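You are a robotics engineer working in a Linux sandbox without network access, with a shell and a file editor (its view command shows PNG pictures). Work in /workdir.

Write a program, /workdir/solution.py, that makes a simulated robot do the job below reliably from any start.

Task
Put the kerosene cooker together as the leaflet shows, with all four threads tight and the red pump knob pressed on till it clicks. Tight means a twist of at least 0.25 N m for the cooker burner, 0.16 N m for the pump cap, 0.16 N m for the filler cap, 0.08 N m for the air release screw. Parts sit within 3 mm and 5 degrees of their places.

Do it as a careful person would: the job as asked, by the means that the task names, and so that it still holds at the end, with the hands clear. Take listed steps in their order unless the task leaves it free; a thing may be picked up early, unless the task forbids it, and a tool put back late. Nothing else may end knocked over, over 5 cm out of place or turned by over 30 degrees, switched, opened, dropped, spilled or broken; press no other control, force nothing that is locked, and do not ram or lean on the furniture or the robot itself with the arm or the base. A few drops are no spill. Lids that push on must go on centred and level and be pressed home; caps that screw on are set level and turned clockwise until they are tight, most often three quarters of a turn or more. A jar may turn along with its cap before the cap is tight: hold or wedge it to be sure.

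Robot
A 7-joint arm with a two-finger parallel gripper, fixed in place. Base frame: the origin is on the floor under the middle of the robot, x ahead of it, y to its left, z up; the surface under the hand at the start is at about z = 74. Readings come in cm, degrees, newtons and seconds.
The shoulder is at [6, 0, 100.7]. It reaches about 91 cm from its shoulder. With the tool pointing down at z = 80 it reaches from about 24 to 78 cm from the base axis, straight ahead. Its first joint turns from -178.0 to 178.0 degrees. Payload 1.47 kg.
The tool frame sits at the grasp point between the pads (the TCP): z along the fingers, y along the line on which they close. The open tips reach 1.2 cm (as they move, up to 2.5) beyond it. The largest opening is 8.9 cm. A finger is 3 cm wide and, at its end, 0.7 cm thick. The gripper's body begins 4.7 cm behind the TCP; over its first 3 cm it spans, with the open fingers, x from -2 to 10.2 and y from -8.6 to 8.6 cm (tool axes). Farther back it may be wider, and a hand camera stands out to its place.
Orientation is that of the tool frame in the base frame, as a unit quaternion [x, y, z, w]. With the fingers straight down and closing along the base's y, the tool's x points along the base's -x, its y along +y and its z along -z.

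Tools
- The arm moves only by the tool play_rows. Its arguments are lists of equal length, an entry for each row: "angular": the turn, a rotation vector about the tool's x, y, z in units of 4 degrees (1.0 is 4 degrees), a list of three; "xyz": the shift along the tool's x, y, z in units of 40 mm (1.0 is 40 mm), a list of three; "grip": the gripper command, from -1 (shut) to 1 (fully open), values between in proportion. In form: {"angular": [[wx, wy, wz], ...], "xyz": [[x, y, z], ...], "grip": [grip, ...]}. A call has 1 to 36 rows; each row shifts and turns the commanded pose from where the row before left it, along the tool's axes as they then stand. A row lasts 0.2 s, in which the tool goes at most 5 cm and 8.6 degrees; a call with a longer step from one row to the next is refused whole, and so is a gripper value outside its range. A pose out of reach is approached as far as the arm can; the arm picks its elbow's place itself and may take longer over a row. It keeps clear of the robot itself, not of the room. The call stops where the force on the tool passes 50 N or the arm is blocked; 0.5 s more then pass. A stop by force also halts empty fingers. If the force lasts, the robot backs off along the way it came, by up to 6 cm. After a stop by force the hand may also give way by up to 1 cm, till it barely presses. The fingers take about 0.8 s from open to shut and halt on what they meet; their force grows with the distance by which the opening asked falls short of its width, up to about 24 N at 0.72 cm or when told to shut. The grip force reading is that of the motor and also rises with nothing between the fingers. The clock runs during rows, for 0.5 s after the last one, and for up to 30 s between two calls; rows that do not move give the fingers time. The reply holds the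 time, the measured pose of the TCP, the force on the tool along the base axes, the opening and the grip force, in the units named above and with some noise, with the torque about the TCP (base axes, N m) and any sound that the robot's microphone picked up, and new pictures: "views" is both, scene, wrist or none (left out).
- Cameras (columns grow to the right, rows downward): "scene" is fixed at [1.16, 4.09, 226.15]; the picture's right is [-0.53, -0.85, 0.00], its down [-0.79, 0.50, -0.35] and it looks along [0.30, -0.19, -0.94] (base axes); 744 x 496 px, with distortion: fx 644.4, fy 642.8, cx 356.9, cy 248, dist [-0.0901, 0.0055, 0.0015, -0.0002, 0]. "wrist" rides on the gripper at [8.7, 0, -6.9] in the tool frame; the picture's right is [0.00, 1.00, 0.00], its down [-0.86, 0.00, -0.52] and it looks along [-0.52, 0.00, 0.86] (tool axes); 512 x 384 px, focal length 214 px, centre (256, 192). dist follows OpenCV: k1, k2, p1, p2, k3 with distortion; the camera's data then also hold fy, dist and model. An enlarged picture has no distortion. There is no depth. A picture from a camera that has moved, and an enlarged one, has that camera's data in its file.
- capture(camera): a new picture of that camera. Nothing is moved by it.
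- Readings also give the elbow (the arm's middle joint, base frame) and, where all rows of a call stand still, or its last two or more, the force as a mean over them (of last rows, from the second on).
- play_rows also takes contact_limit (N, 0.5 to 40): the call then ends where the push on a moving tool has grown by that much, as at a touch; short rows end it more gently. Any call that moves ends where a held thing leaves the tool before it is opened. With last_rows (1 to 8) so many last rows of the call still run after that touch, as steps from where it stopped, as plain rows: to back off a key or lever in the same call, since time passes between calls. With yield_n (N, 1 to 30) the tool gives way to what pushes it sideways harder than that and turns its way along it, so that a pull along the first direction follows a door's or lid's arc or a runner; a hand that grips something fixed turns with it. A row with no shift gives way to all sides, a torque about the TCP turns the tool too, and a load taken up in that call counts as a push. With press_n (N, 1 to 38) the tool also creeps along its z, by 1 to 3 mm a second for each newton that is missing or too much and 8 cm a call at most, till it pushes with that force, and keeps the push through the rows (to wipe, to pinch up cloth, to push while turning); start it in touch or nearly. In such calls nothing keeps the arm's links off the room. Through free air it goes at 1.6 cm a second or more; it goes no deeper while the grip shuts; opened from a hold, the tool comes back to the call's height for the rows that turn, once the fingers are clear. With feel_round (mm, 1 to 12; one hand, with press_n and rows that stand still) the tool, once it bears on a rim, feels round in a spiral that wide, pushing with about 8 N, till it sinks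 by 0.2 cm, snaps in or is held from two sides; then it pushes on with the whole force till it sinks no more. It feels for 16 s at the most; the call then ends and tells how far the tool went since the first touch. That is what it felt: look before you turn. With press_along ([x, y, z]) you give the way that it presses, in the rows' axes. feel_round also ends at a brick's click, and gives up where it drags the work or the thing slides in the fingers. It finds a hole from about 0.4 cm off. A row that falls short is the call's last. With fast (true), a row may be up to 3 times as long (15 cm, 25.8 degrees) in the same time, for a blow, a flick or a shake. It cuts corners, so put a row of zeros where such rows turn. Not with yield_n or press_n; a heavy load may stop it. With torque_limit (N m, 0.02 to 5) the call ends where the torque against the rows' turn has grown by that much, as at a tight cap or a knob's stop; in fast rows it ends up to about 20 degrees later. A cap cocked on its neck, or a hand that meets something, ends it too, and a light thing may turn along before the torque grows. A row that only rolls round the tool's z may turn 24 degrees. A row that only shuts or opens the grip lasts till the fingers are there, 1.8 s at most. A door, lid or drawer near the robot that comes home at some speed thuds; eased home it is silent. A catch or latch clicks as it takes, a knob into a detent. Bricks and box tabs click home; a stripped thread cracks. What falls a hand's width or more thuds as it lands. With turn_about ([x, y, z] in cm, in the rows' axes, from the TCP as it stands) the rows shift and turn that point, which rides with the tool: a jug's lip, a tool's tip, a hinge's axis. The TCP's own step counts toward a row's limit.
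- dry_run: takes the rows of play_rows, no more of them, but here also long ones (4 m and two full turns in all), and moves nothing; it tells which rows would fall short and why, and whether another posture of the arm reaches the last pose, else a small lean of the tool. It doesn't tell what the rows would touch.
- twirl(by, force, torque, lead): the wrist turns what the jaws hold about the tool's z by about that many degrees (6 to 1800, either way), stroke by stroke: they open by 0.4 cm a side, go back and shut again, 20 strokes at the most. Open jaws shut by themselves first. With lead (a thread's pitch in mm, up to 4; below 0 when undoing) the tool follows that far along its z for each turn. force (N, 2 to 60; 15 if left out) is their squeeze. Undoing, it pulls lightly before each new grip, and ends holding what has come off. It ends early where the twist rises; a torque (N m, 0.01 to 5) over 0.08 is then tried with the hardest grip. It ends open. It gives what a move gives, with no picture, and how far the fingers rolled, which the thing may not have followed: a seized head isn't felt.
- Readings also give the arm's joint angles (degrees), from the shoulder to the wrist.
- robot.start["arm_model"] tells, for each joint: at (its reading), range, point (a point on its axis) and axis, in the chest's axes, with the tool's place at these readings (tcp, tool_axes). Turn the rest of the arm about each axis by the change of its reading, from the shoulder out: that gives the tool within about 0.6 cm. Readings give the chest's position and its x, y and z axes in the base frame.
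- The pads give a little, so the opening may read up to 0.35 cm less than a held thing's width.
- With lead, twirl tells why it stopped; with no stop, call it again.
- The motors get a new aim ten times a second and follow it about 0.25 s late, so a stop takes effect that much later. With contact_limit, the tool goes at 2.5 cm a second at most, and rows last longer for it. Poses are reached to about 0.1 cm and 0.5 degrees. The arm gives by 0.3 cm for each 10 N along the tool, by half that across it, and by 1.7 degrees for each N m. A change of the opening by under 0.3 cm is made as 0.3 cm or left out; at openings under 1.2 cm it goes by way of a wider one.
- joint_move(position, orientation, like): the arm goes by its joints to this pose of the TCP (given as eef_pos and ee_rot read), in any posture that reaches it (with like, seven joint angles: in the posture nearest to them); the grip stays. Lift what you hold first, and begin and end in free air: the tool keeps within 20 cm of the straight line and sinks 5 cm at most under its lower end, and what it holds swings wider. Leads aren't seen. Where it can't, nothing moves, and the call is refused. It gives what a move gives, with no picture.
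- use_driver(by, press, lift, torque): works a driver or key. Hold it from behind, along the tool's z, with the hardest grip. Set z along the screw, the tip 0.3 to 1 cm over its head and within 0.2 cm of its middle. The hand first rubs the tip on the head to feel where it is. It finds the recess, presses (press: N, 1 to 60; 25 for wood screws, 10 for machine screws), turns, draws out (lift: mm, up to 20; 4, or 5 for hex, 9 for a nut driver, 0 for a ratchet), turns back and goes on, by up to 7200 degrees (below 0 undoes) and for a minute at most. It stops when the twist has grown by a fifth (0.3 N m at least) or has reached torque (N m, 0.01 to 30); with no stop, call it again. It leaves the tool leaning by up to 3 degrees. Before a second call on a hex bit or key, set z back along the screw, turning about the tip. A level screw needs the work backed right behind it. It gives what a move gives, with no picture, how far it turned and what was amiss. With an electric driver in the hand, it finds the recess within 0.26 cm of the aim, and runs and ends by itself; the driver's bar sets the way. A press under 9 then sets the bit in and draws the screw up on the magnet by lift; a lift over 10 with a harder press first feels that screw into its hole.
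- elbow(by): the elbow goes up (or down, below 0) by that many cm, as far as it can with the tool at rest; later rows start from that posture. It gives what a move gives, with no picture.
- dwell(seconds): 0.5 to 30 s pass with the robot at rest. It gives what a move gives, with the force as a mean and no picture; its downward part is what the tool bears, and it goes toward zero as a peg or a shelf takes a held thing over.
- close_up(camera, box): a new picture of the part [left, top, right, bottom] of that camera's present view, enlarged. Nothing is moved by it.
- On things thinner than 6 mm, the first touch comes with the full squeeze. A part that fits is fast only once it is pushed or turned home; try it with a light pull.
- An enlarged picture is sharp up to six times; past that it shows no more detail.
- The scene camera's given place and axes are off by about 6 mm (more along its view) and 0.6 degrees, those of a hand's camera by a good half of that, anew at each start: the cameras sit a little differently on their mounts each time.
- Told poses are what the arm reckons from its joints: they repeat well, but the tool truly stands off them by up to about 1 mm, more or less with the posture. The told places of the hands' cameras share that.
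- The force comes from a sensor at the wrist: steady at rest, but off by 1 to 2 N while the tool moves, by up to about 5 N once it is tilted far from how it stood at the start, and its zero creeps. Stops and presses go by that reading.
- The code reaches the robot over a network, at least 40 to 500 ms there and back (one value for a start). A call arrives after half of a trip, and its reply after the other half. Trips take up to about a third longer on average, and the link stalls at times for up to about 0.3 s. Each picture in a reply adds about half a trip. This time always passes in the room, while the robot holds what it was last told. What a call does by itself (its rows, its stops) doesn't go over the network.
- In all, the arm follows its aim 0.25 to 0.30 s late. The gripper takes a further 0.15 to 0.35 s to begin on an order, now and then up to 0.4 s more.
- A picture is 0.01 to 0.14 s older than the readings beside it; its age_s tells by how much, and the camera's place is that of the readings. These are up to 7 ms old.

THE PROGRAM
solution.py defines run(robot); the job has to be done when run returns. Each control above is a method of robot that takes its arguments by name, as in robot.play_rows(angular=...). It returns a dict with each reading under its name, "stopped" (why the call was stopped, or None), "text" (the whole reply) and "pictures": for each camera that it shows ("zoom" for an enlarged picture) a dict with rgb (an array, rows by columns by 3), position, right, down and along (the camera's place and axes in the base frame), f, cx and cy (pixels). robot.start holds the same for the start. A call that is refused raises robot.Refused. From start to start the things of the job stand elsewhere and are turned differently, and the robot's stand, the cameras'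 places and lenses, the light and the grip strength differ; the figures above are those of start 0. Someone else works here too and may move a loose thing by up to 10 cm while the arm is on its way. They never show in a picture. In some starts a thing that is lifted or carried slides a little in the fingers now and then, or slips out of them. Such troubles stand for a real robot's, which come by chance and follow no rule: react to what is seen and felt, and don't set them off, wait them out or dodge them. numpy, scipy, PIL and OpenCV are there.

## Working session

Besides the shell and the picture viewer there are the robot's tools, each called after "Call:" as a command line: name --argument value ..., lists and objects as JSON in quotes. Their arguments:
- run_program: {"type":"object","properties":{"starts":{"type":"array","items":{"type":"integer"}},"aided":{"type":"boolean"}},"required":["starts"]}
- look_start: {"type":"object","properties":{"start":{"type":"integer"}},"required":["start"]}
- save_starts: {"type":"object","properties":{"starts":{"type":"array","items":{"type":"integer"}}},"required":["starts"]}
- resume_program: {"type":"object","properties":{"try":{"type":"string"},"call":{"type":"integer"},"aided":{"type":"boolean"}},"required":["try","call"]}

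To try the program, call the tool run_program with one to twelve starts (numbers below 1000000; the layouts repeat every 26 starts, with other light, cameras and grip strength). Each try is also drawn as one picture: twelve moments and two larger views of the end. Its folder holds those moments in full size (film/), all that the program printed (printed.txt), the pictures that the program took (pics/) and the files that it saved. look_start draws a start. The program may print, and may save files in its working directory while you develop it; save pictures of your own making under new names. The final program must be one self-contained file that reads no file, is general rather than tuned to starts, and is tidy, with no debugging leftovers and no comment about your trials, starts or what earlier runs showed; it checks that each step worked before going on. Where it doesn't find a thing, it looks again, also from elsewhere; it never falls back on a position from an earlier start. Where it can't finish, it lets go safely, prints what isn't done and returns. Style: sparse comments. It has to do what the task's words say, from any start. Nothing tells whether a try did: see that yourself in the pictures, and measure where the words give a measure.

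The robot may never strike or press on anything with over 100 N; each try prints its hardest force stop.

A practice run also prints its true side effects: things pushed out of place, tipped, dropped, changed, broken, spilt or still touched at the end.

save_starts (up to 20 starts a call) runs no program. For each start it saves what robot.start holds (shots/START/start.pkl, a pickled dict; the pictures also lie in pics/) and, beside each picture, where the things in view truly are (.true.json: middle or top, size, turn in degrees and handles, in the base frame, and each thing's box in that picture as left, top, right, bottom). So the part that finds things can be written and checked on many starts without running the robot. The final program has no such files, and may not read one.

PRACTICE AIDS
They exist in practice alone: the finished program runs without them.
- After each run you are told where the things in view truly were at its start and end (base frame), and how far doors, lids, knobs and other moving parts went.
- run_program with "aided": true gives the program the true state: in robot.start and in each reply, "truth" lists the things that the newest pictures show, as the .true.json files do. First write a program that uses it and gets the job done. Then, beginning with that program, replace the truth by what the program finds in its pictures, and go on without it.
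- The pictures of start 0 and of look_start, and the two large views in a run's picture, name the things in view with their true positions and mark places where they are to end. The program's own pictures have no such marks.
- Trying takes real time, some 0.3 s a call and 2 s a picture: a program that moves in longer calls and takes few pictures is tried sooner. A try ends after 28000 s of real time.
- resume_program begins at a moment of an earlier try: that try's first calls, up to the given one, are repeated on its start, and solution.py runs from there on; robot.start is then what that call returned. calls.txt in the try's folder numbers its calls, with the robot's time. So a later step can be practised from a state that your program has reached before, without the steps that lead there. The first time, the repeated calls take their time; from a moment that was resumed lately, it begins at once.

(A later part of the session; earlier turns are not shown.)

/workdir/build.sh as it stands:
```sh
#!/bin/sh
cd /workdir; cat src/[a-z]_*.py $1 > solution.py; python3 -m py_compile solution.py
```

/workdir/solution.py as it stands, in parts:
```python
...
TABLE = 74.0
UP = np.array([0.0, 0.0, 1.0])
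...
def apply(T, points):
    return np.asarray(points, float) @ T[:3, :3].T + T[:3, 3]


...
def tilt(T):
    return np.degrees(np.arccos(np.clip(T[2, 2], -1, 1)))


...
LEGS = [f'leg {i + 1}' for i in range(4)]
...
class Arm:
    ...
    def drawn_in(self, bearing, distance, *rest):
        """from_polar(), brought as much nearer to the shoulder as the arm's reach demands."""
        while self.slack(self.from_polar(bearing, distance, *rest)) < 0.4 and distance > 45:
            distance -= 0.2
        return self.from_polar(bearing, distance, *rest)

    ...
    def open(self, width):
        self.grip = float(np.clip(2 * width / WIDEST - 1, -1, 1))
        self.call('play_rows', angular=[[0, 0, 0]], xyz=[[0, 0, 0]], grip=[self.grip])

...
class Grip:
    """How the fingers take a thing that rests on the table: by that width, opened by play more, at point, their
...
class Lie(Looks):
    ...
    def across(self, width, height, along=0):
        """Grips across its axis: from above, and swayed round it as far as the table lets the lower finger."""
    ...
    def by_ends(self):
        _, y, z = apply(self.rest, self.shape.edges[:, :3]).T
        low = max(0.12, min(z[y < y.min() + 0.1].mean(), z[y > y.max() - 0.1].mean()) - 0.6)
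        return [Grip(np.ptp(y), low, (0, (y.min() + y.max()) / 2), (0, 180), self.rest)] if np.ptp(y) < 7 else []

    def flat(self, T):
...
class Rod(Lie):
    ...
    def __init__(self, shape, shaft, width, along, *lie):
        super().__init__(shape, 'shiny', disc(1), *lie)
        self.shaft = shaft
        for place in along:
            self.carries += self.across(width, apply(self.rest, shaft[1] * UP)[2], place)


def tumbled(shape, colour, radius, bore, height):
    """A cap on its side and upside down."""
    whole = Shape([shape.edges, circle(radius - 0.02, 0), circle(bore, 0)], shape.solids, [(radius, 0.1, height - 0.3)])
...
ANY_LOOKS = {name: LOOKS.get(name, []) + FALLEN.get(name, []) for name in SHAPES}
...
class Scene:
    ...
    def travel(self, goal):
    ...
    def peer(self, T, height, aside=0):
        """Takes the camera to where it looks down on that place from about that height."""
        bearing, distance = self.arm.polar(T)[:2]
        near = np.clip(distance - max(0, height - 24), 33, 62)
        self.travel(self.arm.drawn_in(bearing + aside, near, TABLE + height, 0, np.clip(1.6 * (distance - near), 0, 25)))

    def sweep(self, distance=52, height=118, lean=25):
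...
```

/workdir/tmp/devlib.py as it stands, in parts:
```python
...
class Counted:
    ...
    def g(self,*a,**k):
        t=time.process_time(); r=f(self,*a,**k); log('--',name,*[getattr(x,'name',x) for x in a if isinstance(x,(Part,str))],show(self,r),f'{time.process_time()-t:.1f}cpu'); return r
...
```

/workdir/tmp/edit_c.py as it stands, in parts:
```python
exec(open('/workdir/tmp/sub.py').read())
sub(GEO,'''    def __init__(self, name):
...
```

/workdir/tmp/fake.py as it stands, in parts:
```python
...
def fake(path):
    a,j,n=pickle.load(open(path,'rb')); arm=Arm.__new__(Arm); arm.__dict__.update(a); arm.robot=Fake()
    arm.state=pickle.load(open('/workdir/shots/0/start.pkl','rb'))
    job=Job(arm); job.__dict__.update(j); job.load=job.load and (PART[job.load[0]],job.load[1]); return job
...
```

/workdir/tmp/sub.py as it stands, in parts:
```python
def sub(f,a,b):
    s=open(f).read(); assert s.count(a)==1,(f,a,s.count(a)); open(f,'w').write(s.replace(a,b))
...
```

```bash
cd /workdir && sed -n 1,290p src/h_job.py
```

```text
# ---------------------------------------------------------------- the job

class Job(Scene):
    def __init__(self, arm):
        super().__init__(arm)
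        self.grasp = None
        self.turned, self.drawn = {}, False

    def prepare(self):
        survey = self.sweep()
        if self.note(survey, ['body']):
            self.seek(['body'])
        self.calibrate()
        for picture, _ in survey.views:
            picture.camera = picture.told @ twist(self.arm.mount)
        self.inland = survey.table_top()
        missing = self.note(survey, [name for name in LOOKS if name != 'body'])
        if set(missing) - {'leaflet'}:
            self.seek([name for name in missing if name != 'leaflet'])

    def draw_near(self):
        """Slides the body a little towards the arm if an upright hand would not reach the tank's threads."""
        arm, body = self.arm, self.where['body']
        bearing, far = max((arm.polar(body @ pose([*s, 0]))[:2] for s in (VALVE, PUMP)), key=lambda p: p[1])
        if far < 68.5 or self.drawn:
            return
        others = self.scenery('body', *self.carried_by('body'))
        rim = lines([(-8.6, -8.6, 0.5), (22.3, -9.7, 0.5), (22.3, 9.7, 0.5), (-8.6, 8.6, 0.5)], 1, True)[:, :3]
        shift = max((turn('z', bearing + aside) @ [-min(far - 66, 4.3), 0, 0] for aside in (0, 15, -15, 30, -30)),
                    key=lambda s: round(min(others.distance(apply(body, rim) + s).min(), 0.5), 1))
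        neck = body @ pose([*FILLER, 0])
        takes = [neck @ NECK.tool(bearing - heading(body[:3, 0]), lean) for lean in NECK.leans]
        take = next(T for T in takes if arm.slack(raised(T, 7)) > 0.7)
        arm.open(NECK.width + 1.6)
        self.travel(raised(take, 7))
        take = pose([*self.find_mark('filler') - neck[:2, 3], 0]) @ take
        arm.edge_to(raised(take, 2))
        self.close_on(take, NECK.width, 'body')
        arm.move(pose(shift) @ take, 0.2)
        self.drawn = True
        arm.open(NECK.width + 1.6)
        arm.rise(6)
        self.seek(['body'])

    # ---- taking hold and letting go

    def sight_part(self, part, span):
        T = self.where[part.name]
        lie = part.lie(T)
        spin = 8 if lie and lie.spin or part.shape is AIR_SCREW else 2 if part.shape is PAN_SUPPORT else 0
        pivot = pose((T @ inverse(lie.rest) if lie else T)[:3, 3])
        return self.sight((lie or part).shape, T, [span, span, 0, 0, 0, spin * span], part.name, pivot=pivot)

    def check(self, part, span):
        """Looks closely at a part that is about to be taken."""
        if part.shape is LEG and part.lie(self.where[part.name]):  # its shadow has sharper edges than it has
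            return self.where[part.name]
        match = self.sight_part(part, span)
        if not match.clear:
            raise Lost(part.name)
        self.where[part.name] = match.pose
        return match.pose

    def close_on(self, take, width, name):
        """Goes down and grips. A retry makes do with less depth: the hand may not fit further."""
        arm = self.arm
        arm.settle(take)
        arm.move(take, 0.3, contact_limit=6)
        if arm.pose[2, 3] > take[2, 3] + (1.3 if len(self.failed) > 1 else 0.3):
            raise Lost(name)
        arm.open(0)
        if abs(arm.opening - width) > 0.4:
            if arm.opening < 0.2 and name in LEGS and tilt(self.where[name]) > 45:
                self.empty += LEG.at(self.where[name])
            arm.open(max(width, arm.opening) + 1.6)
            raise Lost(name)

    def pick(self, part, grip, take):
        arm, T = self.arm, self.where[part.name]
        tool = inverse(T) @ take
        clear = (part.lie(T) or part).shape.at(T).edges[:, 2].max() - apply(take, [0, 0, 2.5])[2]
        arm.open(max(grip.width + np.linspace(grip.play, 0.8, 3),
                     key=lambda opening: min(self.gaps([take], opening, self.scenery(part.name))[0], 0.2)))
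        self.failed.append(take)
        self.travel(raised(take, max(7, clear + 2)))
        take = self.check(part, 1.2) @ tool
        arm.edge_to(raised(take, clear + 1))
        self.close_on(self.check(part, 0.4) @ tool, grip.width, part.name)
        self.failed, self.empty = [], Shape()
        square = hand_axes(*hand_angles(arm.pose)[:2], hand_angles(take)[2])
        self.grasp = inverse(pose(arm.pose[:3, 3], square)) @ self.where[part.name]
        self.load, self.grip, self.turned[part.name] = (part, self.grasp), grip, 0
        self.carrier.pop(part.name, None)
        if isinstance(part.lie(T), Rod):
            self.draw_out()
        if arm.rise(5, 1.0):
            arm.rest()
        self.still_held()

    def draw_out(self):
        """Slides the held part out from under what overhangs it."""
        here, (balls, scenery) = self.arm.pose, self.bulk()

        def worth(goal):
            way = between(here, goal, 1) + [raised(goal, h) for h in range(1, 10)]
            return np.minimum(self.room(way, balls, scenery) + 0.3, 0).sum() - apart(goal, here) / 20

        goals = [pose(turn('z', a) @ [far, 0, 0.2]) @ here for far in (0, 2, 4, 7) for a in range(0, 360, 30)]
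        self.arm.move(max(goals, key=worth), 0.5, contact_limit=10)

    def in_hand(self):
        """Looks at how the part sits between the fingers: as it was taken, sunk and tipped, or slid any way."""
        arm, part = self.arm, self.load[0]
        arm.rest()
        self.still_held()
        T = arm.pose @ self.grasp
        if part.shape is LEG and arm.opening < 1:  # it has slid down, and the fingers have caught its spigot
            T = raised(T, part.grip.low - 12.85)
        pad = pose(apply(arm.pose, [0, 0, finger_tip(arm.opening) - 0.7]), turn('z', hand_angles(arm.pose)[0]))
        best = self.sight((part.lie(T) or part).shape, T, [0, 0.12, 0, 0, 0, 0], part.name, pivot=pad)
        depth = 2.6 if part.height > 8 else 1.2
        sunk, slid = (locate(best.pictures, best.shape, T, [x, 0.12, depth, 0, 12, 0], pivot=pad, others=best.others,
                             cost=[0.35, 0, 0.12 / depth, 0, 0.025, 0]) for x in (0, 0.8))
        if sunk.score > max(best.score, CLEAR) and (abs(sunk.x[2]) > 0.12 or abs(sunk.x[4]) > 1.5):
            best = sunk
        if slid.score > max(best.score + 0.08, CLEAR):
            best = slid
        self.load = part, inverse(arm.pose) @ best.pose

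    # ---- setting parts in their places

    def mark(self, name):
        """The shape and pose of a fitting of the body or a part on it, and the thing that it belongs to."""
        if name in MARKS:
            shape, (x, y, _) = MARKS[name]
            return shape, self.where['body'] @ pose([x, y, 0]), 'body'
        return SPIGOT if name in LEGS else SHAPES[name], self.where[name], name

    def find_mark(self, name):
        shape, T, owner = self.mark(name)
        match = self.sight(shape, T, [1, 1, 0, 0, 0, 0], owner)
        if not match.clear:
            raise Lost('body')
        if owner in ('body', 'burner'):
            self.place('body', pose(match.pose[:3, 3] - T[:3, 3]) @ self.where['body'])
        return match.pose[:2, 3]

    def viewpoint(self, put):
        """A pose of the tool over put from which the held part leaves its marks in sight."""
        (part, held), (balls, scenery) = self.load, self.bulk()
        lowest, ahead, rated = np.clip(2.2 + 1.6 * part.radius, 4.5, 7), turn('z', hand_angles(put)[0])[:, 0], []
        for back, extra in itertools.product((0, 1.5, 3, 4.5), (0, 2, 4)):
            G = pose((part.entry + lowest + extra) * UP - back * ahead) @ put
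            eye, blocks = (G @ CAMERA)[:3, 3], (gripper(self.arm.opening) + part.shape.at(held)).at(G)
            seen = []
            for shape, T, owner in map(self.mark, part.marks):
                points = shape.at(T).outline(eye)[:, :3]
                hidden = blocks.hides(points, eye, True) | self.scenery(owner, part.name).hides(points, eye)
                seen.append(1 - np.mean(hidden))
            gap = self.room(between(raised(put, part.entry + 1), G, 1.5), balls, scenery).min()
            cramped = min(gap - 0.3, self.arm.slack(G) - 0.6, 0)
            rated.append((min(np.mean(seen), 0.9) - 0.015 * (back + extra) + cramped, G))
        return max(rated, key=lambda r: r[0])[1]

    def aim(self, part):
        """Looks at what the part goes on, and gives its seat as each of those marks places it."""
        if part.marks is not LEGS:
            spots = [self.find_mark(mark) for mark in part.marks]
            seat = self.where['body'] @ part.seat
            return [pose([*spot, seat[2, 3]], seat[:3, :3]) for spot in spots]
        pairs = []
        for leg in LEGS:
            with contextlib.suppress(Lost):
                pairs.append(((self.where['body'] @ PART[leg].seat)[:2, 3], self.find_mark(leg)))
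        if len(pairs) < 2:
            raise Lost('body')
        was, now = np.array(pairs).transpose(1, 0, 2)
        angle = np.angle(np.vdot((was - was.mean(0)) @ [1, 1j], (now - now.mean(0)) @ [1, 1j]), True)
        return [pose([*now.mean(0), 0], turn('z', angle)) @ pose([*-was.mean(0), 0]) @ self.where['body'] @ part.seat]

    def goal_for(self, seat):
        """The tool's pose that stands the held part on the seat, turned as little as may be."""
        T = self.held_pose()
        R = Rotation.align_vectors([UP], [T[:3, 2]])[0].as_matrix() @ T[:3, :3]
        if self.load[0].shape is PAN_SUPPORT:
            R = seat[:3, :3] @ turn('z', 90 * round(heading((seat[:3, :3].T @ R)[:, 0]) / 90))
        return pose(seat[:3, 3], R) @ inverse(self.load[1])

    def lower(self, goals, entry):
        """Lowers the held part past each mark in turn until it touches; gives how far it stays above its goal."""
        arm = self.arm
        arm.edge_to(raised(goals[0], entry + 0.6))
        for goal in goals:
            arm.settle(goal, self.load[1][:3, 3])
            if arm.sink_to(goal[2, 3] + (-0.8 if goal is goals[-1] else 1.5), 5):
                break
        self.still_held(landed=True)
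        return arm.pose[2, 3] - goals[-1][2, 3]

    def put_on(self, part):
        """Lowers the held part on to its seat, and lets go once it has sunk as far as it should."""
        arm = self.arm
        _, put = self.plan_put(part, inverse(self.load[1]), arm.opening, self.where['body'] @ part.seat, part.symmetry)
        if put is None:
            raise Trouble(f'the seat of the {part.name} is out of reach')
        above, play = self.viewpoint(put), 0.25 if part.loose else 0.4
        for attempt in range(3):
            self.travel(above)
            self.in_hand()
            seats = [raised(seat, part.loose) for seat in self.aim(part)]
            goals = [self.goal_for(seat) for seat in seats]
            high = self.lower(goals, part.entry - part.loose)
            if attempt and high > play:
                arm.press(8, feel_round=3)
                self.still_held(landed=True)
                high = arm.pose[2, 3] - goals[-1][2, 3]
            if -0.65 < high < play:
                self.release(pose(seats[-1][:3, 3], turn('z', heading(self.held_pose()[:3, 0]))))
                self.carrier[part.name] = 'body'
                return
            arm.move(raised(goals[-1], high + 0.1), 0.2)
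            arm.rise(part.entry + 1.5, 0.7)
        raise Lost('body')

    def stroke(self, part, degrees, zero):
        """Turns it on by those degrees, slowly near the thread's end; gives whether it has come tight."""
        arm, thread = self.arm, part.thread
        enough = 1.25 * thread.twist + 0.04
        while degrees > 1:
            free, start = thread.degrees - 60 - self.turned[part.name], arm.present()[3]
            angle, step = (min(degrees, free), 15) if free > 15 else (min(degrees, 140), 4)
            stopped = arm.roll(angle, step, thread.pitch * angle / 360, torque_limit=enough)
            self.turned[part.name] += start - arm.present()[3]
            degrees -= angle
            if stopped:
                for _ in range(12):
                    arm.rest()
                    if arm.state['moment'][2] - zero > enough:
                        return True
                    arm.roll(0.7, 0.35)
                break
        return False

    def tighten(self, part):
        """Turns it clockwise, stroke by stroke, until the wrist feels more than the twist asked."""
        arm, thread, T = self.arm, part.thread, self.where[part.name]
        grip, wide, half = thread.grip or part.grip, part.grip.width + 1.2, thread.stroke / 2
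        first = (heading(T[:3, 0]) - arm.polar(T)[0] + 30) % 180 - 30 if thread.grip else half
        level = pose(T[:3, 3]) @ grip.tool(hand_angles(arm.pose)[0], 0)
        arm.open(wide)
        if arm.pose[2, 3] > level[2, 3] + 3:
            self.travel(raised(level, 5))
        arm.edge_to(level)
        arm.roll(arm.present()[3] - first, 24)
        arm.settle(T)
        for _ in range(int(1.5 * thread.degrees / thread.stroke) + 3):
            zero = arm.state['moment'][2]
            arm.open(0)
            if abs(arm.opening - grip.width) > 0.4:
                break
            if self.stroke(part, arm.present()[3] + half, zero):
                if self.turned[part.name] < thread.stroke / 2:
                    arm.roll(-self.turned[part.name] - 15, 10)
                    arm.open(wide)
                    del self.carrier[part.name]
                    raise Trouble('it sits cocked on its thread')
                self.where[part.name] = pose(raised(T, -thread.depth)[:3, 3], turn('z', hand_angles(arm.pose)[0]))
                arm.open(wide)
                return
            arm.open(wide)
            arm.roll(-180 if thread.grip else arm.present()[3] - half, 24)
        arm.open(wide)
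        raise Lost(part.name)

    def press_home(self, part):
        """Presses on its top with the shut fingers until it clicks."""
        arm, T = self.arm, self.where[part.name]
        tools = ([pose(T[:3, 3] + part.height * UP, hand_axes(yaw, lean)) @ pose([min(lean, 1.2), 0, -finger_tip(0)])
                  for yaw in range(0, 360, 15)] for lean in (0, 8, 15))
        tops = (self.best_tool(group, 0, self.scenery(part.name), 1.5)[1] for group in tools)
        top = next((G for G in tops if G is not None), None)
        if top is None:
            raise Trouble(f'the {part.name} is out of reach')
        arm.rise(4, 1.0)
        arm.open(0)
        self.travel(raised(top, 1.5))
        arm.settle(top)
        arm.sink_to(top[2, 3] - 0.6, 4)
```

```bash
cd /workdir && sed -n 290,546p src/h_job.py
```

```text
        arm.sink_to(top[2, 3] - 0.6, 4)
        for force in (20, 30, 38):
            if re.search('heard:.*(snap|click)', arm.press(force)['text']):
                arm.rise(1.5, 0.3)
                arm.open(part.grip.width + 1.2)
                self.where[part.name] = raised(T, -part.snap)
                return
        raise Trouble(f'the {part.name} did not click')

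    def confirm(self, part):
        """Draws back, and looks whether the part sits in its place."""
        self.arm.rise(6)
        play = 1.2 if part.thread else 0.4  # tightening can shift the whole cooker
        match = self.sight_part(part, play + 0.3)
        if not match.clear or np.hypot(*match.x[:2]) > play:
            raise Lost(part.name)

    # ---- moving parts on the table

    def frame(self):
        """The legs and the pan support as they will stand."""
        return sum((SHAPES[name].at(self.where['body'] @ PART[name].seat) for name in (*LEGS, 'pan support')), Shape())

    def flip_room(self, lie, T, scenery):
        """The room that the hand has to turn up a part that lies at T; its foot has to point away from the arm."""
        poses = [raised(G, h) for G in lie.flip_poses(T)[::4] for h in (0.5, 5)]
        _, distance, _, yaw = self.arm.polar(poses[0])[:4]
        if distance < 40 or abs(yaw) > 12 or min(map(self.arm.slack, poses)) < 1 or not lie.is_flat(T):
            return -np.inf
        return self.room(poses, hand_balls(lie.lever.width + 1.6), scenery).min()

    def free_spot(self, part, askew):
        """A place near the part with room to take it up again, or to turn it up if it lies."""
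        arm, here, scenery, spots = self.arm, self.where[part.name], self.scenery(part.name) + self.frame(), []
        lie, balls = part.lie(here), part.balls()[:, :3]
        top = (lie.rest if lie else np.eye(4)) @ pose(part.height * UP)
        for bearing, distance in itertools.product(range(-141, 142, 3), range(45, 64, 3)):
            T = standing(*arm.from_polar(bearing, distance, 0, 0, 0)[:2, 3], bearing - 90)
            edge = min(self.from_edge(T), self.from_edge(T @ top) + 1)
            if edge > 3.5:
                if lie:
                    room, T = self.flip_room(lie, T @ lie.rest, scenery), T @ pose(R=turn('z', askew)) @ lie.rest
                else:
                    room = self.gaps([T @ part.grip.tool(90, 0)], part.grip.width + 1.6, scenery)[0]
                room = min(3, room, scenery.distance(apply(T, balls)).min() - 1)
                spots.append((room + min(edge, 9) / 6 - apart(T, here) / 100, T))
        if not spots:
            raise Trouble('there is no free place on the table')
        return max(spots, key=lambda spot: spot[0])[1]

    def set_down(self, spot):
        arm, put = self.arm, spot @ inverse(self.load[1])
        if not arm.move(raised(put, 0.8), 0.5, contact_limit=8):
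            arm.sink_to(put[2, 3] - 0.6, 3)
        self.release(spot)
        arm.rise(6, 1.0)

    def lay(self, spot):
        """Takes the held part to that place on the table."""
        self.travel(raised(spot @ inverse(self.load[1]), 5))
        self.in_hand()
        self.set_down(spot)

    def shift(self, part):
        """Carries a part to a free place. One that lies the wrong way round is turned half way only."""
        here = self.where[part.name]
        lie, askew = part.lie(here), wrap(heading(-here[:3, 2]) - self.arm.polar(here)[0])
        symmetry = 360 if lie and lie.spin else part.symmetry
        spot = self.free_spot(part, 90 * np.sign(askew) * (symmetry == 360 and abs(askew) > 135))
        self.pick(part, *self.plan(part, part.carries(here), spot, symmetry))
        _, put = self.plan_put(part, inverse(self.grasp), self.grip.width, spot, symmetry)
        self.lay(spot if put is None else put @ self.grasp)
        self.where[part.name] = spot

    def make_room(self):
        """Moves the parts that the legs and the pan support would hem in."""
        for part in map(PART.get, ('air screw', 'filler cap', 'pump cap', 'knob')):
            here = self.where[part.name]
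            grip = part.carries(here)[0]
            if self.frame().distance(here[:3, 3] + 15 * UP) < 12:
                takes = [here @ grip.tool(yaw, lean) for yaw in grip.sides or range(0, 360, 15) for lean in (0, 8, 15)]
                if self.best_tool(takes, grip.width + 1.6, self.frame(), 7)[0] < 1.5:
                    self.shift(part)

    def turn_up(self, part, lie):
        """Takes a lying part with the hand leant one way, and sets it down with the hand leant the other."""
        for least in (2, 0, 0, -np.inf):
            if self.flip_room(lie, self.where[part.name], self.scenery(part.name)) > least:
                break
            self.shift(part)
            if lie.shaft:
                self.find_loose(part.name)
        take = lie.flip_poses(self.where[part.name])[0]
        self.travel(self.arm.from_polar(*self.arm.polar(raised(take, 9))[:4], 0))
        self.pick(part, lie.lever, take)
        poses = lie.flip_poses(self.where[part.name])
        stop = self.arm.follow([raised(G, 4) for G in poses[1:]])
        self.still_held()
        if stop:
            raise Trouble(f'the {part.name} could not be turned up ({stop})')
        if part.height > 8:
            self.in_hand()
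        end = poses[-1] @ inverse(poses[0]) @ self.where[part.name]
        self.set_down(end)
        if tilt(end) > 45:
            self.make_out(part)
        else:
            self.where[part.name] = standing(end[0, 3], end[1, 3], heading(end[:3, 0]))

    # ---- when something is amiss

    def stands_at(self, part, T, carrier, span=0.6):
        """Goes and looks whether the part stands there."""
        self.peer(T, max(24, T[2, 3] - TABLE + part.height + 10))
        match = self.sight(part.shape, T, [span, span, 0, 0, 0, 90 if part.shape is AIR_SCREW else 0], part.name)
        if match.score > CLEAR + 0.07:
            self.where[part.name] = pose((T if carrier == 'body' else match.pose)[:3, 3], match.pose[:3, :3])
            self.carrier[part.name] = carrier
        return part.name in self.carrier

    def make_out(self, part):
        """Looks from two sides at how a part stands or lies on the table; gives whether it is there."""
        half, pictures, fits = part.height / 2 * UP, [], []
        middle = apply(self.where[part.name], half)
        spot = standing(middle[0], middle[1], self.arm.polar(pose(middle))[0] - 90)
        for aside in (-10, 10):
            self.peer(spot, 23, aside)
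            pictures += filter(None, [self.arm.look(middle, 2 + max(part.radius, part.height / 2))])
        for looks in ANY_LOOKS[part.name]:
            if not looks.shaft:
                T = spot @ pose(apply(looks.rest, half) * [-1, -1, 0]) @ looks.rest
                fits.append(locate(pictures, looks.shape, T, [2, 2, 0, 0, 0, looks.spin], pivot=spot,
                                   others=self.scenery(part.name)))
        best = max(fits, key=lambda match: match.score)
        self.where[part.name] = best.pose
        return best.score > CLEAR

    def make_out_rod(self, part, rod):
        """Lets close-ups of a long part's ends decide which way round it lies; gives whether it is there."""
        half, pictures = np.mean(rod.shaft), []
        middle = self.where[part.name] @ pose(half * UP)
        ways = [middle @ pose(R=turn('y', angle)) for angle in (0, 180)]
        for height in (27, 18):
            self.peer(middle, height)
            pictures += filter(None, [self.arm.look(apply(way, (half - 1) * UP), 2.6) for way in ways])
        if part.shape is LEG:
            ends = [(sign, *end) for p in pictures for sign, way in zip((1, -1), ways)
                    if p.frames(apply(way, half * UP)) and (end := p.shaft_end(way @ pose(half * UP)))]
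            if len(ends) < 2:
                return not rod.is_flat(self.where[part.name])
            sign, beyond, taper = np.transpose(ends)
            T = pose(np.median(sign * beyond) * middle[:3, 2]) @ ways[int(sign @ (taper - 0.85) > 0)] @ pose(-half * UP)
        else:
            best = max((locate(pictures, rod.shape, way @ pose(-half * UP), [0.4, 0.4, 1.5, 0, 0, 0], pivot=way,
                               others=self.scenery(part.name)) for way in ways), key=lambda match: match.score)
            if best.score < FAINT:
                return False
            T = best.pose
        self.where[part.name] = rod.flat(T) if rod.is_flat(T) else T
        return True

    def find_loose(self, name):
        """Looks for a thing on the table, past what only seems to be it."""
        last, barred = self.where[name], self.empty
        for _ in range(3):
            self.seek([name], ANY_LOOKS, barred)
            if len(ANY_LOOKS[name]) == 1:
                return
            part, lie = PART[name], PART[name].lie(self.where[name])
            if self.make_out_rod(part, lie) if isinstance(lie, Rod) else self.make_out(part):
                return
            middle = apply(self.where[name], part.height / 2 * UP)
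            barred += Shape(solids=[tube(2, -1, 12)]).at(standing(middle[0], middle[1]))
            self.where[name] = last
        raise Lost(name)

    def find_again(self, name):
        """Looks for a thing in its place on the body, then in and on its stand, then on the table."""
        self.carrier.pop(name, None)
        if name in PART:
            seat = raised(self.where['body'] @ PART[name].seat, PART[name].loose)
            if apart(self.where[name], seat) < 6 and self.stands_at(PART[name], seat, 'body'):
                return
        for stand, stock in STOCK.items():
            if name in stock and apart(self.where[name], self.where[stand] @ stock[name]) < 12:
                self.seek([stand])
                hole = self.where[stand] @ stock[name]
                top = raised(hole, SHAPES[stand].edges[:, 2].max() - stock[name][2, 3])
                if self.stands_at(PART[name], hole, stand) or self.stands_at(PART[name], top, stand, 3.2):
                    return
        self.find_loose(name)

    def recover(self, trouble):
        """Draws back, and looks for what was missed."""
        self.arm.rise(np.clip(TABLE + 30 - self.arm.pose[2, 3], 0.1, 8), 1.0)
        try:
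            self.still_held()
        except Lost as lost:
            trouble = lost
        if isinstance(trouble, Lost):
            self.find_again(trouble.name)

    def withdraw(self):
        """Puts back what is still held, and takes the open hand clear."""
        with contextlib.suppress(Trouble, self.arm.robot.Refused):
            self.recover(None)
            if self.load:
                self.lay(self.where[self.load[0].name])
        if not self.load:
            self.arm.open(WIDEST)
        self.arm.rise(np.clip(TABLE + 32 - self.arm.pose[2, 3], 0.1, 15))

    # ---- the steps

    def fit(self, part):
        if self.load and self.grip is not part.grip:
            self.lay(self.where[self.load[0].name])
        if not self.load and self.carrier.get(part.name) != 'body':
            self.draw_near()
            if part.name == LEGS[0]:
                self.make_room()
            for _ in range(3):
                if lie := part.lie(self.where[part.name]):
                    self.turn_up(part, lie)
            self.pick(part, *self.plan(part, [part.grip], self.where['body'] @ part.seat, part.symmetry))
        if self.load:
            self.put_on(part)
        if part.thread:
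            self.tighten(part)
        if part.snap:
            self.press_home(part)
        self.confirm(part)

    def do(self, part):
        trouble = None
        for _ in range(8):
            try:
                if trouble:
                    self.recover(trouble)
                return self.fit(part)
            except Trouble as new:
                print(f'{part.name}: {new}')
                trouble = new
        raise trouble


def run(robot):
    job, left = Job(Arm(robot)), list(PARTS)
    try:
        job.prepare()
        while left:
            job.do(left[0])
            left.pop(0)
        print('The cooker is put together.')
    except Exception as trouble:
        print(f'Stopped: {trouble}. Not fitted: {", ".join(part.name for part in left)}.')
    job.withdraw()
```

```bash
cd /workdir && cat tmp/sub.py && cat tmp/mkres.sh && cat tmp/devlib.py && cat tmp/stress.py && cat tmp/fake.py
```

```text
def sub(f,a,b):
    s=open(f).read(); assert s.count(a)==1,(f,a,s.count(a)); open(f,'w').write(s.replace(a,b))
def cut(f,a,b,new):
    s=open(f).read(); assert s.count(a)==1,(f,a,s.count(a)); i=s.index(a); j=s.index(b,i+1); open(f,'w').write(s[:i]+new+s[j:])
GEO,B,C,D,A,F,G,H=[f'/workdir/src/{n}.py' for n in 'a_geometry b_things c_pictures d_survey e_arm f_parts g_scene h_job'.split()]
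L='/workdir/tmp/devlib.py'
#!/bin/sh
# mkres.sh state.pkl 'python lines using job'
cd /workdir; cat tmp/devlib.py > tmp/dev_cur.py; cat >> tmp/dev_cur.py <<EOT

def body(job):
$2
def run(robot):
    job=restore(robot,'/workdir/$1')
    try: body(job)
    except Exception: log(traceback.format_exc()); print(traceback.format_exc()[-300:])
    job.withdraw()
EOT
./build.sh tmp/dev_cur.py

# ======== dev only
import pickle, os, time, traceback
LOG=open('log.txt','w'); COUNT=[0]; NCALL=[0]
def fmt(x): return np.round(x,2).tolist() if isinstance(x,np.ndarray) else round(float(x),2) if isinstance(x,(float,np.floating)) else x
def log(*a): print(*[fmt(x) for x in a],file=LOG,flush=True)
class Counted:
    def __init__(s,r): s.r=r; s.start=r.start; s.Refused=r.Refused
    def __getattr__(s,n):
        def f(**k):
            NCALL[0]+=1
            return getattr(s.r,n)(**k)
        return f
_init=Arm.__init__
def init(self,robot): _init(self,Counted(robot))
Arm.__init__=init
_call=Arm.call
SKIP=('clock','eef_pos','ee_rot','wrist_force','moment','opening','finger_force','joint angles','elbow','chest position','chest axes',"joints allow a turn about the tool's z of",'mean force')
def call(self,name,**k):
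    r=_call(self,name,**k)
    extra=[l[:46] if l.startswith('stopped in row') and 'as much as was asked' in l else l for l in r['text'].split('\n') if l.split(':')[0] not in SKIP]
    log('    .',NCALL[0],f"{r['clock']}s",name.replace('play_',''),len(k.get('xyz',[])) or '',{a:b for a,b in k.items() if a not in('xyz','angular','grip','position','orientation','like','seconds','press_along')} or '',r['eef_pos'],'F',r.get('mean force',r['wrist_force']),'M',r['moment'],'o',r['opening'],r['finger_force'],['q']+[round(x) for x in r['joint angles']] if len(k.get('xyz',[]))>8 and len(k)==3 or name in('joint_move','elbow') else '',extra or '')
    return r
Arm.call=call
_locate=locate
def locate(pictures,shape,T,span,pivot=None,others=Shape(),**k):
    m=_locate(pictures,shape,T,span,pivot=pivot,others=others,**k); COUNT[0]+=1
    name=[k for k,v in {**SHAPES,**{a:b[0] for a,b in MARKS.items()},'spigot':SPIGOT,**{k+'@':v[-1].shape for k,v in FALLEN.items()}}.items() if v is shape] or ['?']
    log('  fit',COUNT[0],name[0],'score',m.score,'n',m.count,'x',m.x[m.span>0],'at',m.pose[:3,3],*(['tilt',round(tilt(m.pose))] if tilt(m.pose)>20 else []))
    for j,p in enumerate(pictures[:4]):
        im=p.rgb[:,:,::-1].copy()
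        for u in p.project(apply(m.pose,p.outline(shape,m.pose,others)[:,:3])): cv2.circle(im,tuple(np.round(u).astype(int)),1,(255,255,0),-1)
        cv2.imwrite(f'f{COUNT[0]:03d}_{j}_{name[0].replace(" ","")}.jpg',im)
    pickle.dump(([(cv2.imencode('.png',p.rgb)[1],p.f,p.centre,p.told,p.camera,p.hand.solids) for p in pictures],name[0],T,span,pivot,others.solids,m.pose),open(f'f{COUNT[0]:03d}.pkl','wb'))
    return m
def save(job,tag):
    a={k:v for k,v in job.arm.__dict__.items() if k not in('robot','state')}; j={k:v for k,v in job.__dict__.items() if k!='arm'}
    j['grip']=None; j['empty']=None; j['load']=j['load'] and (j['load'][0].name,j['load'][1]); a['lens']=dict(a['lens'])
    pickle.dump((a,j,NCALL[0]),open(f's{NCALL[0]:04d}.pkl','wb')); log('## saved',tag,NCALL[0])
def restore(robot,path):
    a,j,NCALL[0]=pickle.load(open(path,'rb')); arm=Arm.__new__(Arm); arm.__dict__.update(a); arm.robot=Counted(robot); arm.state=robot.start
    job=Job(arm); job.__dict__.update(j); job.load=job.load and (PART[job.load[0]],job.load[1]); job.grip=job.load and job.load[0].grip; job.empty=Shape(); return job
def logged(cls,name,show=lambda a,r:''):
    f=getattr(cls,name)
    def g(self,*a,**k):
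        t=time.process_time(); r=f(self,*a,**k); log('--',name,*[getattr(x,'name',x) for x in a if isinstance(x,(Part,str))],show(self,r),f'{time.process_time()-t:.1f}cpu'); return r
    setattr(cls,name,g)
logged(Scene,'plan',lambda s,r:(r[0].point,fmt(np.round(s.arm.polar(r[1])))))
logged(Scene,'calibrate',lambda s,r:(fmt(s.arm.mount),fmt(s.where['body'][:2,3]),fmt(heading(s.where['body'][:3,0]))))
_note0=Scene.note
def note0(self,survey,names,*a):
    t=time.process_time(); r=_note0(self,survey,names,*a)
    log('-- note',NCALL[0],'missing',r,{k:fmt(np.round(self.where[k][:2,3],1))+[round(heading(self.where[k][:3,0])),round(tilt(self.where[k]))] for k in names if k not in r},f'{time.process_time()-t:.0f}cpu'); return r
Scene.note=note0

logged(Job,'viewpoint',lambda s,r:fmt(np.round(s.arm.polar(r),1)))
_note=Scene.note
def note(self,survey,names,*a):
    w=dict(self.where); c=dict(self.carrier); r=_note(self,survey,names,*a)
    pickle.dump(([(cv2.imencode('.jpg',p.rgb,[cv2.IMWRITE_JPEG_QUALITY,98])[1],p.f,p.centre,p.told,p.camera,p.hand.solids) for p,_ in survey.views],survey.table,names,w,c,dict(self.where)),open(f'n{NCALL[0]:04d}_{len(names)}.pkl','wb')); return r
Scene.note=note
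_do=Job.do
def do(self,part):
    log('==',part.name)
    try: _do(self,part)
    except Exception: log(traceback.format_exc()); raise
    save(self,'done '+part.name)
Job.do=do
_prep=Job.prepare
def prep(self):
    try: _prep(self)
    except Exception: log(traceback.format_exc()); raise
    save(self,'prepared')
logged(Job,'free_spot',lambda s,r:fmt(np.round(r[:2,3],1)))
logged(Job,'tighten',lambda s,r:{k:round(v) for k,v in s.turned.items() if v})
Job.prepare=prep
_rec=Job.recover
def rec(self,trouble): log('!! TROUBLE' if trouble else '== END',trouble); save(self,'trouble'); _rec(self,trouble)
Job.recover=rec
_run=run
def run(robot):
    try: _run(robot)
    except Exception: log(traceback.format_exc()); print(traceback.format_exc()[-300:])
    log('cpu',time.process_time())

TN={'spirit cup':'spirit cup','burner':'cooker burner','inner cap':'inner burner cap','outer cap':'outer burner cap','wind ring':'wind ring','pan support':'pan support','filler cap':'filler cap','plunger':'pump plunger','pump cap':'pump cap','knob':'pump knob','air screw':'air release screw',**{l:'cooker leg' for l in LEGS}}
NEEDS={'inner cap':['burner'],'outer cap':['burner'],'wind ring':['burner'],'pan support':LEGS,'pump cap':['plunger'],'knob':['plunger']}
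TODROP=set(); RNG=[None]; OUT={}
def truth_of(job,name,near):
    for cam in ('wrist','scene'):
        r=job.arm.robot.capture(camera=cam)
        if cam=='wrist': cv2.imwrite(f'drop_{name.replace(" ","")}.png',r['pictures']['wrist']['rgb'][:,:,::-1])
        ts=[t for t in r['truth'] if t['name']==TN[name]]
        if name in LEGS: ts=[t for t in ts if all(np.hypot(*(np.array(t['centre'][:2])-job.where[l][:2,3]))>0.8 or t['tilt']>20 for l in LEGS if l!=name)]
        if ts: return min(ts,key=lambda t:np.hypot(*(np.array(t['centre'][:2])-near)))
_put_on=Job.put_on
def put_on(job,part):
    if part.name not in TODROP: return _put_on(job,part)
    TODROP.discard(part.name); arm=job.arm; rng=RNG[0]
    _,put=job.plan_put(part,inverse(job.load[1]),arm.opening,job.where['body']@part.seat,part.symmetry)
    way=job.route(job.viewpoint(put))
    k=int(rng.integers(1,max(2,min(len(way)-1,16)))); P=way[:k+3]
    path=[arm.pose]+P; steps=[inverse(A)@B for A,B in zip(path,path[1:])]
    g=float(np.clip(2*(part.grip.width+1.0)/WIDEST-1,-1,1))
    arm.call('play_rows',xyz=[(s[:3,3]/4).tolist() for s in steps],angular=[(Rotation.from_matrix(s[:3,:3]).as_rotvec(degrees=True)/4).tolist() for s in steps],grip=[-1]*(k-1)+[g]*(len(P)-k+1))
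    at=job.held_pose(); arm.grip=g; job.where[part.name]=at; job.load=None
    arm.rise(np.clip(TABLE+34-arm.pose[2,3],1,14)); arm.call('dwell',seconds=2); arm.open(0)
    t=truth_of(job,part.name,at[:2,3])
    if t:
        c=np.array(t['centre'])
        OUT[part.name]=f"tilt {t['tilt']} cz {c[2]-74:.1f} gap {job.scenery(part.name).distance(c):.1f} went {np.hypot(*(c[:2]-at[:2,3])):.0f}"
        log('DROP',part.name,OUT[part.name],'at',c,'inbody',np.round(apply(inverse(job.where['body']),c)[:2]))
    else: OUT[part.name]='unseen'; log('DROP',part.name,'unseen')
    raise Lost(part.name)
Job.put_on=put_on
def stress(job,parts):
    failed=[]
    for part in parts:
        if set(NEEDS.get(part.name,[]))&set(failed): failed.append(part.name); continue
        t0=T0[0]=job.arm.state['clock']
        try: job.do(part); res='ok'
        except Exception as e:
            res='FAILED '+str(e)[:50]; failed.append(part.name)
            try: job.withdraw()
            except Exception: log(traceback.format_exc())
            if job.load: job.arm.open(8); job.load=None
            if job.where[part.name][2,3]>TABLE+6: job.where[part.name]=standing(-40,-100)
        log('RESULT',part.name,OUT.get(part.name,'-'),'=>',res,round(job.arm.state['clock']-t0),'s')
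import sys
def run(robot):
    sys.stdout=LOG
    try: main(robot)
    except BaseException: log(traceback.format_exc())
def main(robot):
    job=Job(Arm(robot)); job.prepare(); RNG[0]=np.random.default_rng(int(abs(job.where['body'][0,3])*1000))
    TODROP.update([*LEGS[:3],'air screw','plunger'])
    Job.tighten=lambda s,p:None
    stress(job,[PART[n] for n in (*LEGS,'pan support','air screw','plunger')]); job.withdraw()
_rec2=Job.recover; T0=[0]
class GiveUp(Exception): pass
def rec2(s,t):
    if t and s.arm.state['clock']-T0[0]>450: raise GiveUp(str(t))
    _rec2(s,t)
Job.recover=rec2
_sw=Scene.sweep
def sw(s,*a):
    if a and s.arm.state['clock']-T0[0]>350: raise GiveUp('search')
    return _sw(s,*a)
Scene.sweep=sw
exec(open('/workdir/tmp/off.py').read())
class Fake:
    Refused=KeyError
def fake(path):
    a,j,n=pickle.load(open(path,'rb')); arm=Arm.__new__(Arm); arm.__dict__.update(a); arm.robot=Fake()
    arm.state=pickle.load(open('/workdir/shots/0/start.pkl','rb'))
    job=Job(arm); job.__dict__.update(j); job.load=job.load and (PART[job.load[0]],job.load[1]); return job
def survey_of(f):
    pics,tint,names,w,c,after=pickle.load(open(f,'rb')); S=Survey()
    for b,fo,ce,told,cam,h in pics: S.add(mkpic(cv2.imdecode(b,1),fo,ce,told,Shape(solids=h),cam))
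    return S,names,w,c,after
```

```bash
cd /workdir && ls runs | tail -30; grep -h RESULT runs/051_*/log.txt | cut -c1-160
```

```text
045_start17
045_start3
045_start8
046_start131
046_start132
046_start133
046_start134
046_start135
046_start136
046_start137
046_start138
047_start139
047_start141
047_start142
047_start143
047_start144
047_start145
047_start146
047_start147
048_start146
049_start144
050_start144
051_start140
051_start19
051_start26
051_start32
051_start33
051_start4
051_start47
051_start50
RESULT leg 1 tilt 101 cz 1.7 gap 1.1 went 5 => ok 290 s
RESULT leg 2 tilt 90 cz 0.6 gap 1.5 went 7 => ok 286 s
RESULT leg 3 tilt 90 cz 1.8 gap 0.8 went 1 => ok 271 s
RESULT leg 4 - => ok 52 s
RESULT pan support - => ok 63 s
RESULT air screw tilt 0 cz 1.3 gap 4.8 went 4 => ok 285 s
RESULT plunger tilt 91 cz 0.8 gap 2.8 went 2 => FAILED something is in the way (stopped in row 5: the for 199 s
RESULT leg 1 tilt 0 cz 7.6 gap 4.0 went 8 => ok 152 s
RESULT leg 2 tilt 90 cz 0.6 gap 8.5 went 10 => ok 216 s
RESULT leg 3 tilt 90 cz 0.6 gap 0.7 went 13 => ok 213 s
RESULT leg 4 - => ok 43 s
RESULT pan support - => ok 56 s
RESULT air screw tilt 0 cz 1.3 gap 3.4 went 5 => ok 210 s
RESULT plunger tilt 91 cz 0.8 gap 2.9 went 4 => ok 351 s
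RESULT leg 1 tilt 101 cz 2.5 gap 1.9 went 5 => ok 417 s
RESULT leg 2 tilt 90 cz 0.6 gap 5.8 went 11 => ok 239 s
RESULT leg 3 tilt 90 cz 0.6 gap 1.0 went 3 => ok 242 s
RESULT leg 4 - => ok 48 s
RESULT pan support - => ok 56 s
RESULT air screw tilt 112 cz 0.7 gap 2.1 went 7 => FAILED something is in the way (stopped in row 2: the for 340 s
RESULT plunger tilt 91 cz 0.8 gap 1.2 went 7 => FAILED the plunger is not where it was 359 s
RESULT leg 1 tilt 65 cz 3.4 gap 3.3 went 6 => ok 383 s
RESULT leg 2 tilt 90 cz 0.6 gap 3.6 went 6 => ok 252 s
RESULT leg 3 tilt 70 cz 2.9 gap 1.1 went 9 => ok 400 s
RESULT leg 4 - => ok 51 s
RESULT pan support - => ok 61 s
RESULT air screw tilt 0 cz 4.9 gap 1.3 went 7 => FAILED the air screw is not where it was 561 s
RESULT plunger tilt 91 cz 0.8 gap 3.5 went 13 => ok 285 s
RESULT leg 1 tilt 90 cz 0.6 gap 8.0 went 2 => ok 291 s
RESULT leg 2 tilt 111 cz 2.8 gap 3.8 went 5 => FAILED the leg 2 is out of reach 252 s
RESULT leg 3 tilt 90 cz 0.6 gap 3.4 went 17 => FAILED the leg 3 is out of reach 98 s
RESULT leg 4 - => ok 47 s
RESULT air screw tilt 112 cz 0.7 gap 1.3 went 9 => FAILED the air screw is not where it was 534 s
RESULT plunger tilt 91 cz 0.8 gap 6.4 went 6 => FAILED search 484 s
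RESULT leg 1 tilt 90 cz 0.6 gap 3.1 went 5 => ok 313 s
RESULT leg 2 tilt 0 cz 7.6 gap 4.0 went 8 => ok 111 s
RESULT leg 3 tilt 90 cz 0.6 gap 5.6 went 10 => ok 263 s
RESULT leg 4 - => ok 55 s
RESULT pan support - => ok 66 s
RESULT air screw tilt 0 cz 1.3 gap 7.5 went 8 => ok 216 s
RESULT plunger tilt 91 cz 0.8 gap 4.3 went 2 => FAILED something is in the way (stopped in row 9: the for 210 s
RESULT leg 1 tilt 70 cz 2.9 gap 0.6 went 5 => FAILED the leg 1 is out of reach 171 s
RESULT leg 2 tilt 112 cz 2.9 gap 3.3 went 5 => ok 259 s
RESULT leg 3 tilt 84 cz 1.3 gap 0.3 went 4 => FAILED something is in the way (stopped in row 9: the for 176 s
RESULT leg 4 - => ok 48 s
RESULT air screw tilt 112 cz 0.7 gap 2.8 went 11 => FAILED the air screw is not where it was 473 s
RESULT plunger tilt 42 cz 4.1 gap 1.4 went 5 => ok 231 s
RESULT leg 1 tilt 90 cz 0.6 gap 2.8 went 10 => FAILED the leg 1 is out of reach 129 s
RESULT leg 2 tilt 68 cz 3.1 gap 0.9 went 3 => ok 215 s
RESULT leg 3 tilt 90 cz 0.6 gap 1.6 went 4 => ok 260 s
RESULT leg 4 - => ok 45 s
RESULT air screw tilt 112 cz 0.7 gap 5.0 went 10 => ok 598 s
RESULT plunger tilt 60 cz 3.1 gap 0.5 went 5 => ok 354 s
```

```bash
cd /workdir && cat > tmp/edit_d.py <<'EOF'
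exec(open('/workdir/tmp/sub.py').read())
sub(F,"""        return [Grip(np.ptp(y), low, (0, (y.min() + y.max()) / 2), (0, 180), self.rest)] if np.ptp(y) < 7 else []
""","""        return [Grip(np.ptp(y), low, (0, (y.min() + y.max()) / 2), (0, 180), self.rest)]
""")
sub(F,"""            self.carries += self.across(width, apply(self.rest, shaft[1] * UP)[2], place)
""","""            self.carries += self.across(width, apply(self.rest, shaft[1] * UP)[2], place)

    def by_ends(self):
        return []
""")
sub(G,"""        self.travel(self.arm.drawn_in(bearing + aside, near, TABLE + height, 0, np.clip(1.6 * (distance - near), 0, 25)))
""","""        lean = np.clip(1.6 * (distance - near), 0, 25)
        self.travel(self.arm.drawn_in(bearing + aside, near, TABLE + height, 0, lean))
""")
EOF
python3 tmp/edit_d.py && ./build.sh && awk 'length>120{print FILENAME": "FNR}' solution.py; cat tmp/off.py | head -20; cat > tmp/t60.py <<'EOF'
exec(open('/workdir/tmp/fake.py').read())
for name,ls in ANY_LOOKS.items():
    for l in ls:
        if isinstance(l,Lie) and name not in LEGS[1:]:
            print(name, round(tilt(l.rest)), [(round(float(g.width),2), round(float(g.low),2), np.round(g.point,1).tolist(), g.play) for g in l.carries])
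EOF
python3 tmp/t60.py; grep -n '## saved' runs/051_start4/log.txt | tail -12
```

```text
import pickle,time,glob,sys,os
os.chdir('/workdir')
exec(''.join(open(f).read() for f in sorted(glob.glob('src/[a-z]_*.py'))))
sys.path.insert(0,'tmp'); from vis import sheet
TRUE = {'spirit cup':'spirit cup','cooker burner':'burner','inner burner cap':'inner cap','outer burner cap':'outer cap','wind ring':'wind ring','pan support':'pan support','air release screw':'air screw','filler cap':'filler cap','pump plunger':'plunger','pump cap':'pump cap','pump knob':'knob','kerosene cooker body':'body'}
def true_where(truth):
    w={}; n=0
    for t in truth:
        T=standing(*t['centre'][:2],t['yaw']); name=TRUE.get(t['name'])
        if t['name']=='cooker leg': n+=1; w[f'leg {n}']=raised(T,.6)
        elif t['name']=='leaflet': w['leaflet']=T@pose(R=turn('z',90))@pose([-7.4,0,0])
        elif name=='body': w[name]=T@pose([-6.78,.14,0])
        elif name=='plunger': w[name]=raised(T,.6); w['block']=T
        elif name=='air screw': w[name]=T@LOOKS['air screw'][1].offset
        elif name: w[name]=T
    if n==4:
        L=[w[f'leg {i}'] for i in (1,2,3,4)]; w['holder']=pose(np.r_[np.mean([l[:2,3] for l in L],0),TABLE],L[0][:3,:3])
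    return w
def mkpic(rgb,f,centre,told,hand,camera=None):
    p=Picture(dict(rgb=rgb,f=f,cx=centre[0]+.5,cy=centre[1]+.5,position=told[:3,3],right=told[:3,0],down=told[:3,1],along=told[:3,2]),hand=hand)
spirit cup 90 [(5.4, 1.8, [0, 0], 1.6), (5.4, 1.8, [0, 0], 0.8), (5.4, 1.8, [0, 0], 0.8), (1.4, 2.1, [0.0, -0.0], 1.6)]
spirit cup 180 [(5.4, 0.32, [0, 0], 1.6)]
burner 68 [(5.8, 1.86, [0, 0], 1.6), (5.8, 1.86, [0, 0], 0.8), (5.8, 1.86, [0, 0], 0.8), (6.71, 0.83, [0.0, 1.0], 1.6)]
burner 111 [(5.8, 1.86, [0, 0], 1.6), (5.8, 1.86, [0, 0], 0.8), (5.8, 1.86, [0, 0], 0.8), (6.68, 2.54, [0.0, 1.0], 1.6)]
burner 180 [(2.56, 4.4, [0, 0], 1.6)]
inner cap 90 [(2.4, 0.3, [0, 0], 1.6), (2.4, 0.95, [0, 0], 0.8), (2.4, 0.95, [0, 0], 0.8), (2.5, 0.6, [0.0, 0.0], 1.6)]
inner cap 180 [(2.4, 0.32, [0, 0], 1.6)]
outer cap 90 [(3.8, 1.0, [0, 0], 1.6), (3.8, 1.2, [0, 0], 0.8), (3.8, 1.2, [0, 0], 0.8), (3.17, 1.3, [0.0, 0.0], 1.6)]
outer cap 180 [(3.8, 0.32, [0, 0], 1.6)]
wind ring 90 [(5.56, 1.88, [0, 0], 1.6), (5.56, 1.88, [0, 0], 0.8), (5.56, 1.88, [0, 0], 0.8), (2.6, 2.18, [0.0, 0.0], 1.6)]
leg 1 90 [(1.2, 0.12, [0, 0], 1.6), (1.2, 0.44, [0, 0], 0.8), (1.2, 0.44, [0, 0], 0.8), (1.2, 0.12, [0, 3], 1.6), (1.2, 0.44, [0, 3], 0.8), (1.2, 0.44, [0, 3], 0.8), (1.2, 0.12, [0, -3], 1.6), (1.2, 0.44, [0, -3], 0.8), (1.2, 0.44, [0, -3], 0.8), (1.2, 0.12, [0.0, 5.5], 1.6), (1.2, 0.44, [0.0, 5.5], 0.8), (1.2, 0.44, [0.0, 5.5], 0.8), (1.2, 0.12, [0.0, -4.5], 1.6), (1.2, 0.44, [0.0, -4.5], 0.8), (1.2, 0.44, [0.0, -4.5], 0.8)]
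air screw 112 [(2.96, 0.12, [0, 0], 1.6), (2.79, 0.12, [0.0, 0.8], 1.6)]
air screw 90 [(2.96, 0.12, [0, 0], 1.6), (2.58, 0.23, [0.0, 0.8], 1.6)]
air screw 69 [(1.64, 0.12, [0, 0], 1.6), (3.11, 0.12, [0.0, -0.7], 1.6)]
filler cap 90 [(3.2, 0.7, [0, 0], 1.6), (3.2, 1.09, [0, 0], 0.8), (3.2, 1.09, [0, 0], 0.8), (1.6, 1.0, [0.0, 0.0], 1.6)]
filler cap 180 [(3.2, 0.32, [0, 0], 1.6)]
plunger 91 [(1.7, 0.12, [0, 0], 1.6), (1.7, 0.68, [0, 0], 0.8), (1.7, 0.68, [0, 0], 0.8), (0.68, 0.12, [0, -3], 1.6), (0.68, 0.55, [0, -3], 0.8), (0.68, 0.55, [0, -3], 0.8), (0.68, 0.12, [0, -6], 1.6), (0.68, 0.55, [0, -6], 0.8), (0.68, 0.55, [0, -6], 0.8)]
pump cap 90 [(3.2, 0.7, [0, 0], 1.6), (3.2, 1.09, [0, 0], 0.8), (3.2, 1.09, [0, 0], 0.8), (1.45, 1.0, [0.0, 0.0], 1.6)]
pump cap 180 [(3.2, 0.32, [0, 0], 1.6)]
knob 90 [(2.6, 0.4, [0, 0], 1.6), (2.6, 0.98, [0, 0], 0.8), (2.6, 0.98, [0, 0], 0.8), (1.9, 0.7, [0.0, 0.0], 1.6)]
knob 180 [(2.6, 0.32, [0, 0], 1.6)]
443:## saved done pan support 549
510:## saved trouble 605
553:## saved done air screw 652
583:## saved trouble 675
622:## saved trouble 739
634:## saved trouble 746
646:## saved trouble 753
658:## saved trouble 760
670:## saved trouble 767
682:## saved trouble 774
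719:## saved trouble 781
725:## saved trouble 784
```

```bash
cd /workdir && sed -n 583,634p runs/051_start4/log.txt | cut -c1-170 | grep -v '^    \.' ; ./tmp/mkres.sh runs/051_start4/s0675.pkl "    job.find_again('plunger'); job.do(PART['plunger'])"; head -3 runs/051_start4/calls.txt
```

```text
## saved trouble 675
-- note 692 missing [] {'block': [39.9, -25.6, 57, 0]} 3cpu
  fit 86 plunger score 0.05 n 96 x [-0.01, 0.06] at [39.85, -25.58, 74.6]
  fit 87 plunger score 0.12 n 96 x [1.61, -3.07] at [41.47, -28.71, 78.0]
-- note 724 missing [] {'plunger': [59.2, -20.0, -88, 90]} 7cpu
  fit 88 plunger@ score 0.19 n 255 x [0.25, 0.92, -0.42] at [59.58, -20.21, 75.47] tilt 90
  fit 89 plunger@ score 0.49 n 235 x [0.08, 0.36, -0.03] at [46.33, -20.3, 74.91] tilt 90
-- free_spot plunger [36.4, -41.1] 1.6cpu
-- plan plunger ((0, -6), [-22.0, 53.0, 77.0, 24.0, 0.0]) 1.5cpu
  fit 90 plunger@ score 0.68 n 98 x [-0.08, -0.0, -0.05] at [46.27, -20.3, 74.88] tilt 91
plunger: something is in the way (stopped in row 9: the force on the tool changed by as much as was asked)
!! TROUBLE something is in the way (stopped in row 9: the force on the tool changed by as much as was asked)
## saved trouble 739
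-- free_spot plunger [36.4, -41.1] 1.7cpu
-- plan plunger ((0, -3), [-24.0, 50.0, 77.0, 26.0, -0.0]) 2.1cpu
  fit 91 plunger@ score 0.68 n 96 x [-0.01, 0.02, -0.05] at [46.26, -20.28, 74.88] tilt 91
plunger: something is in the way (stopped in row 9: the force on the tool changed by as much as was asked)
!! TROUBLE something is in the way (stopped in row 9: the force on the tool changed by as much as was asked)
## saved trouble 746
1 6.7 s play_rows
2 7.8 s dwell
3 8.0 s close_up
```

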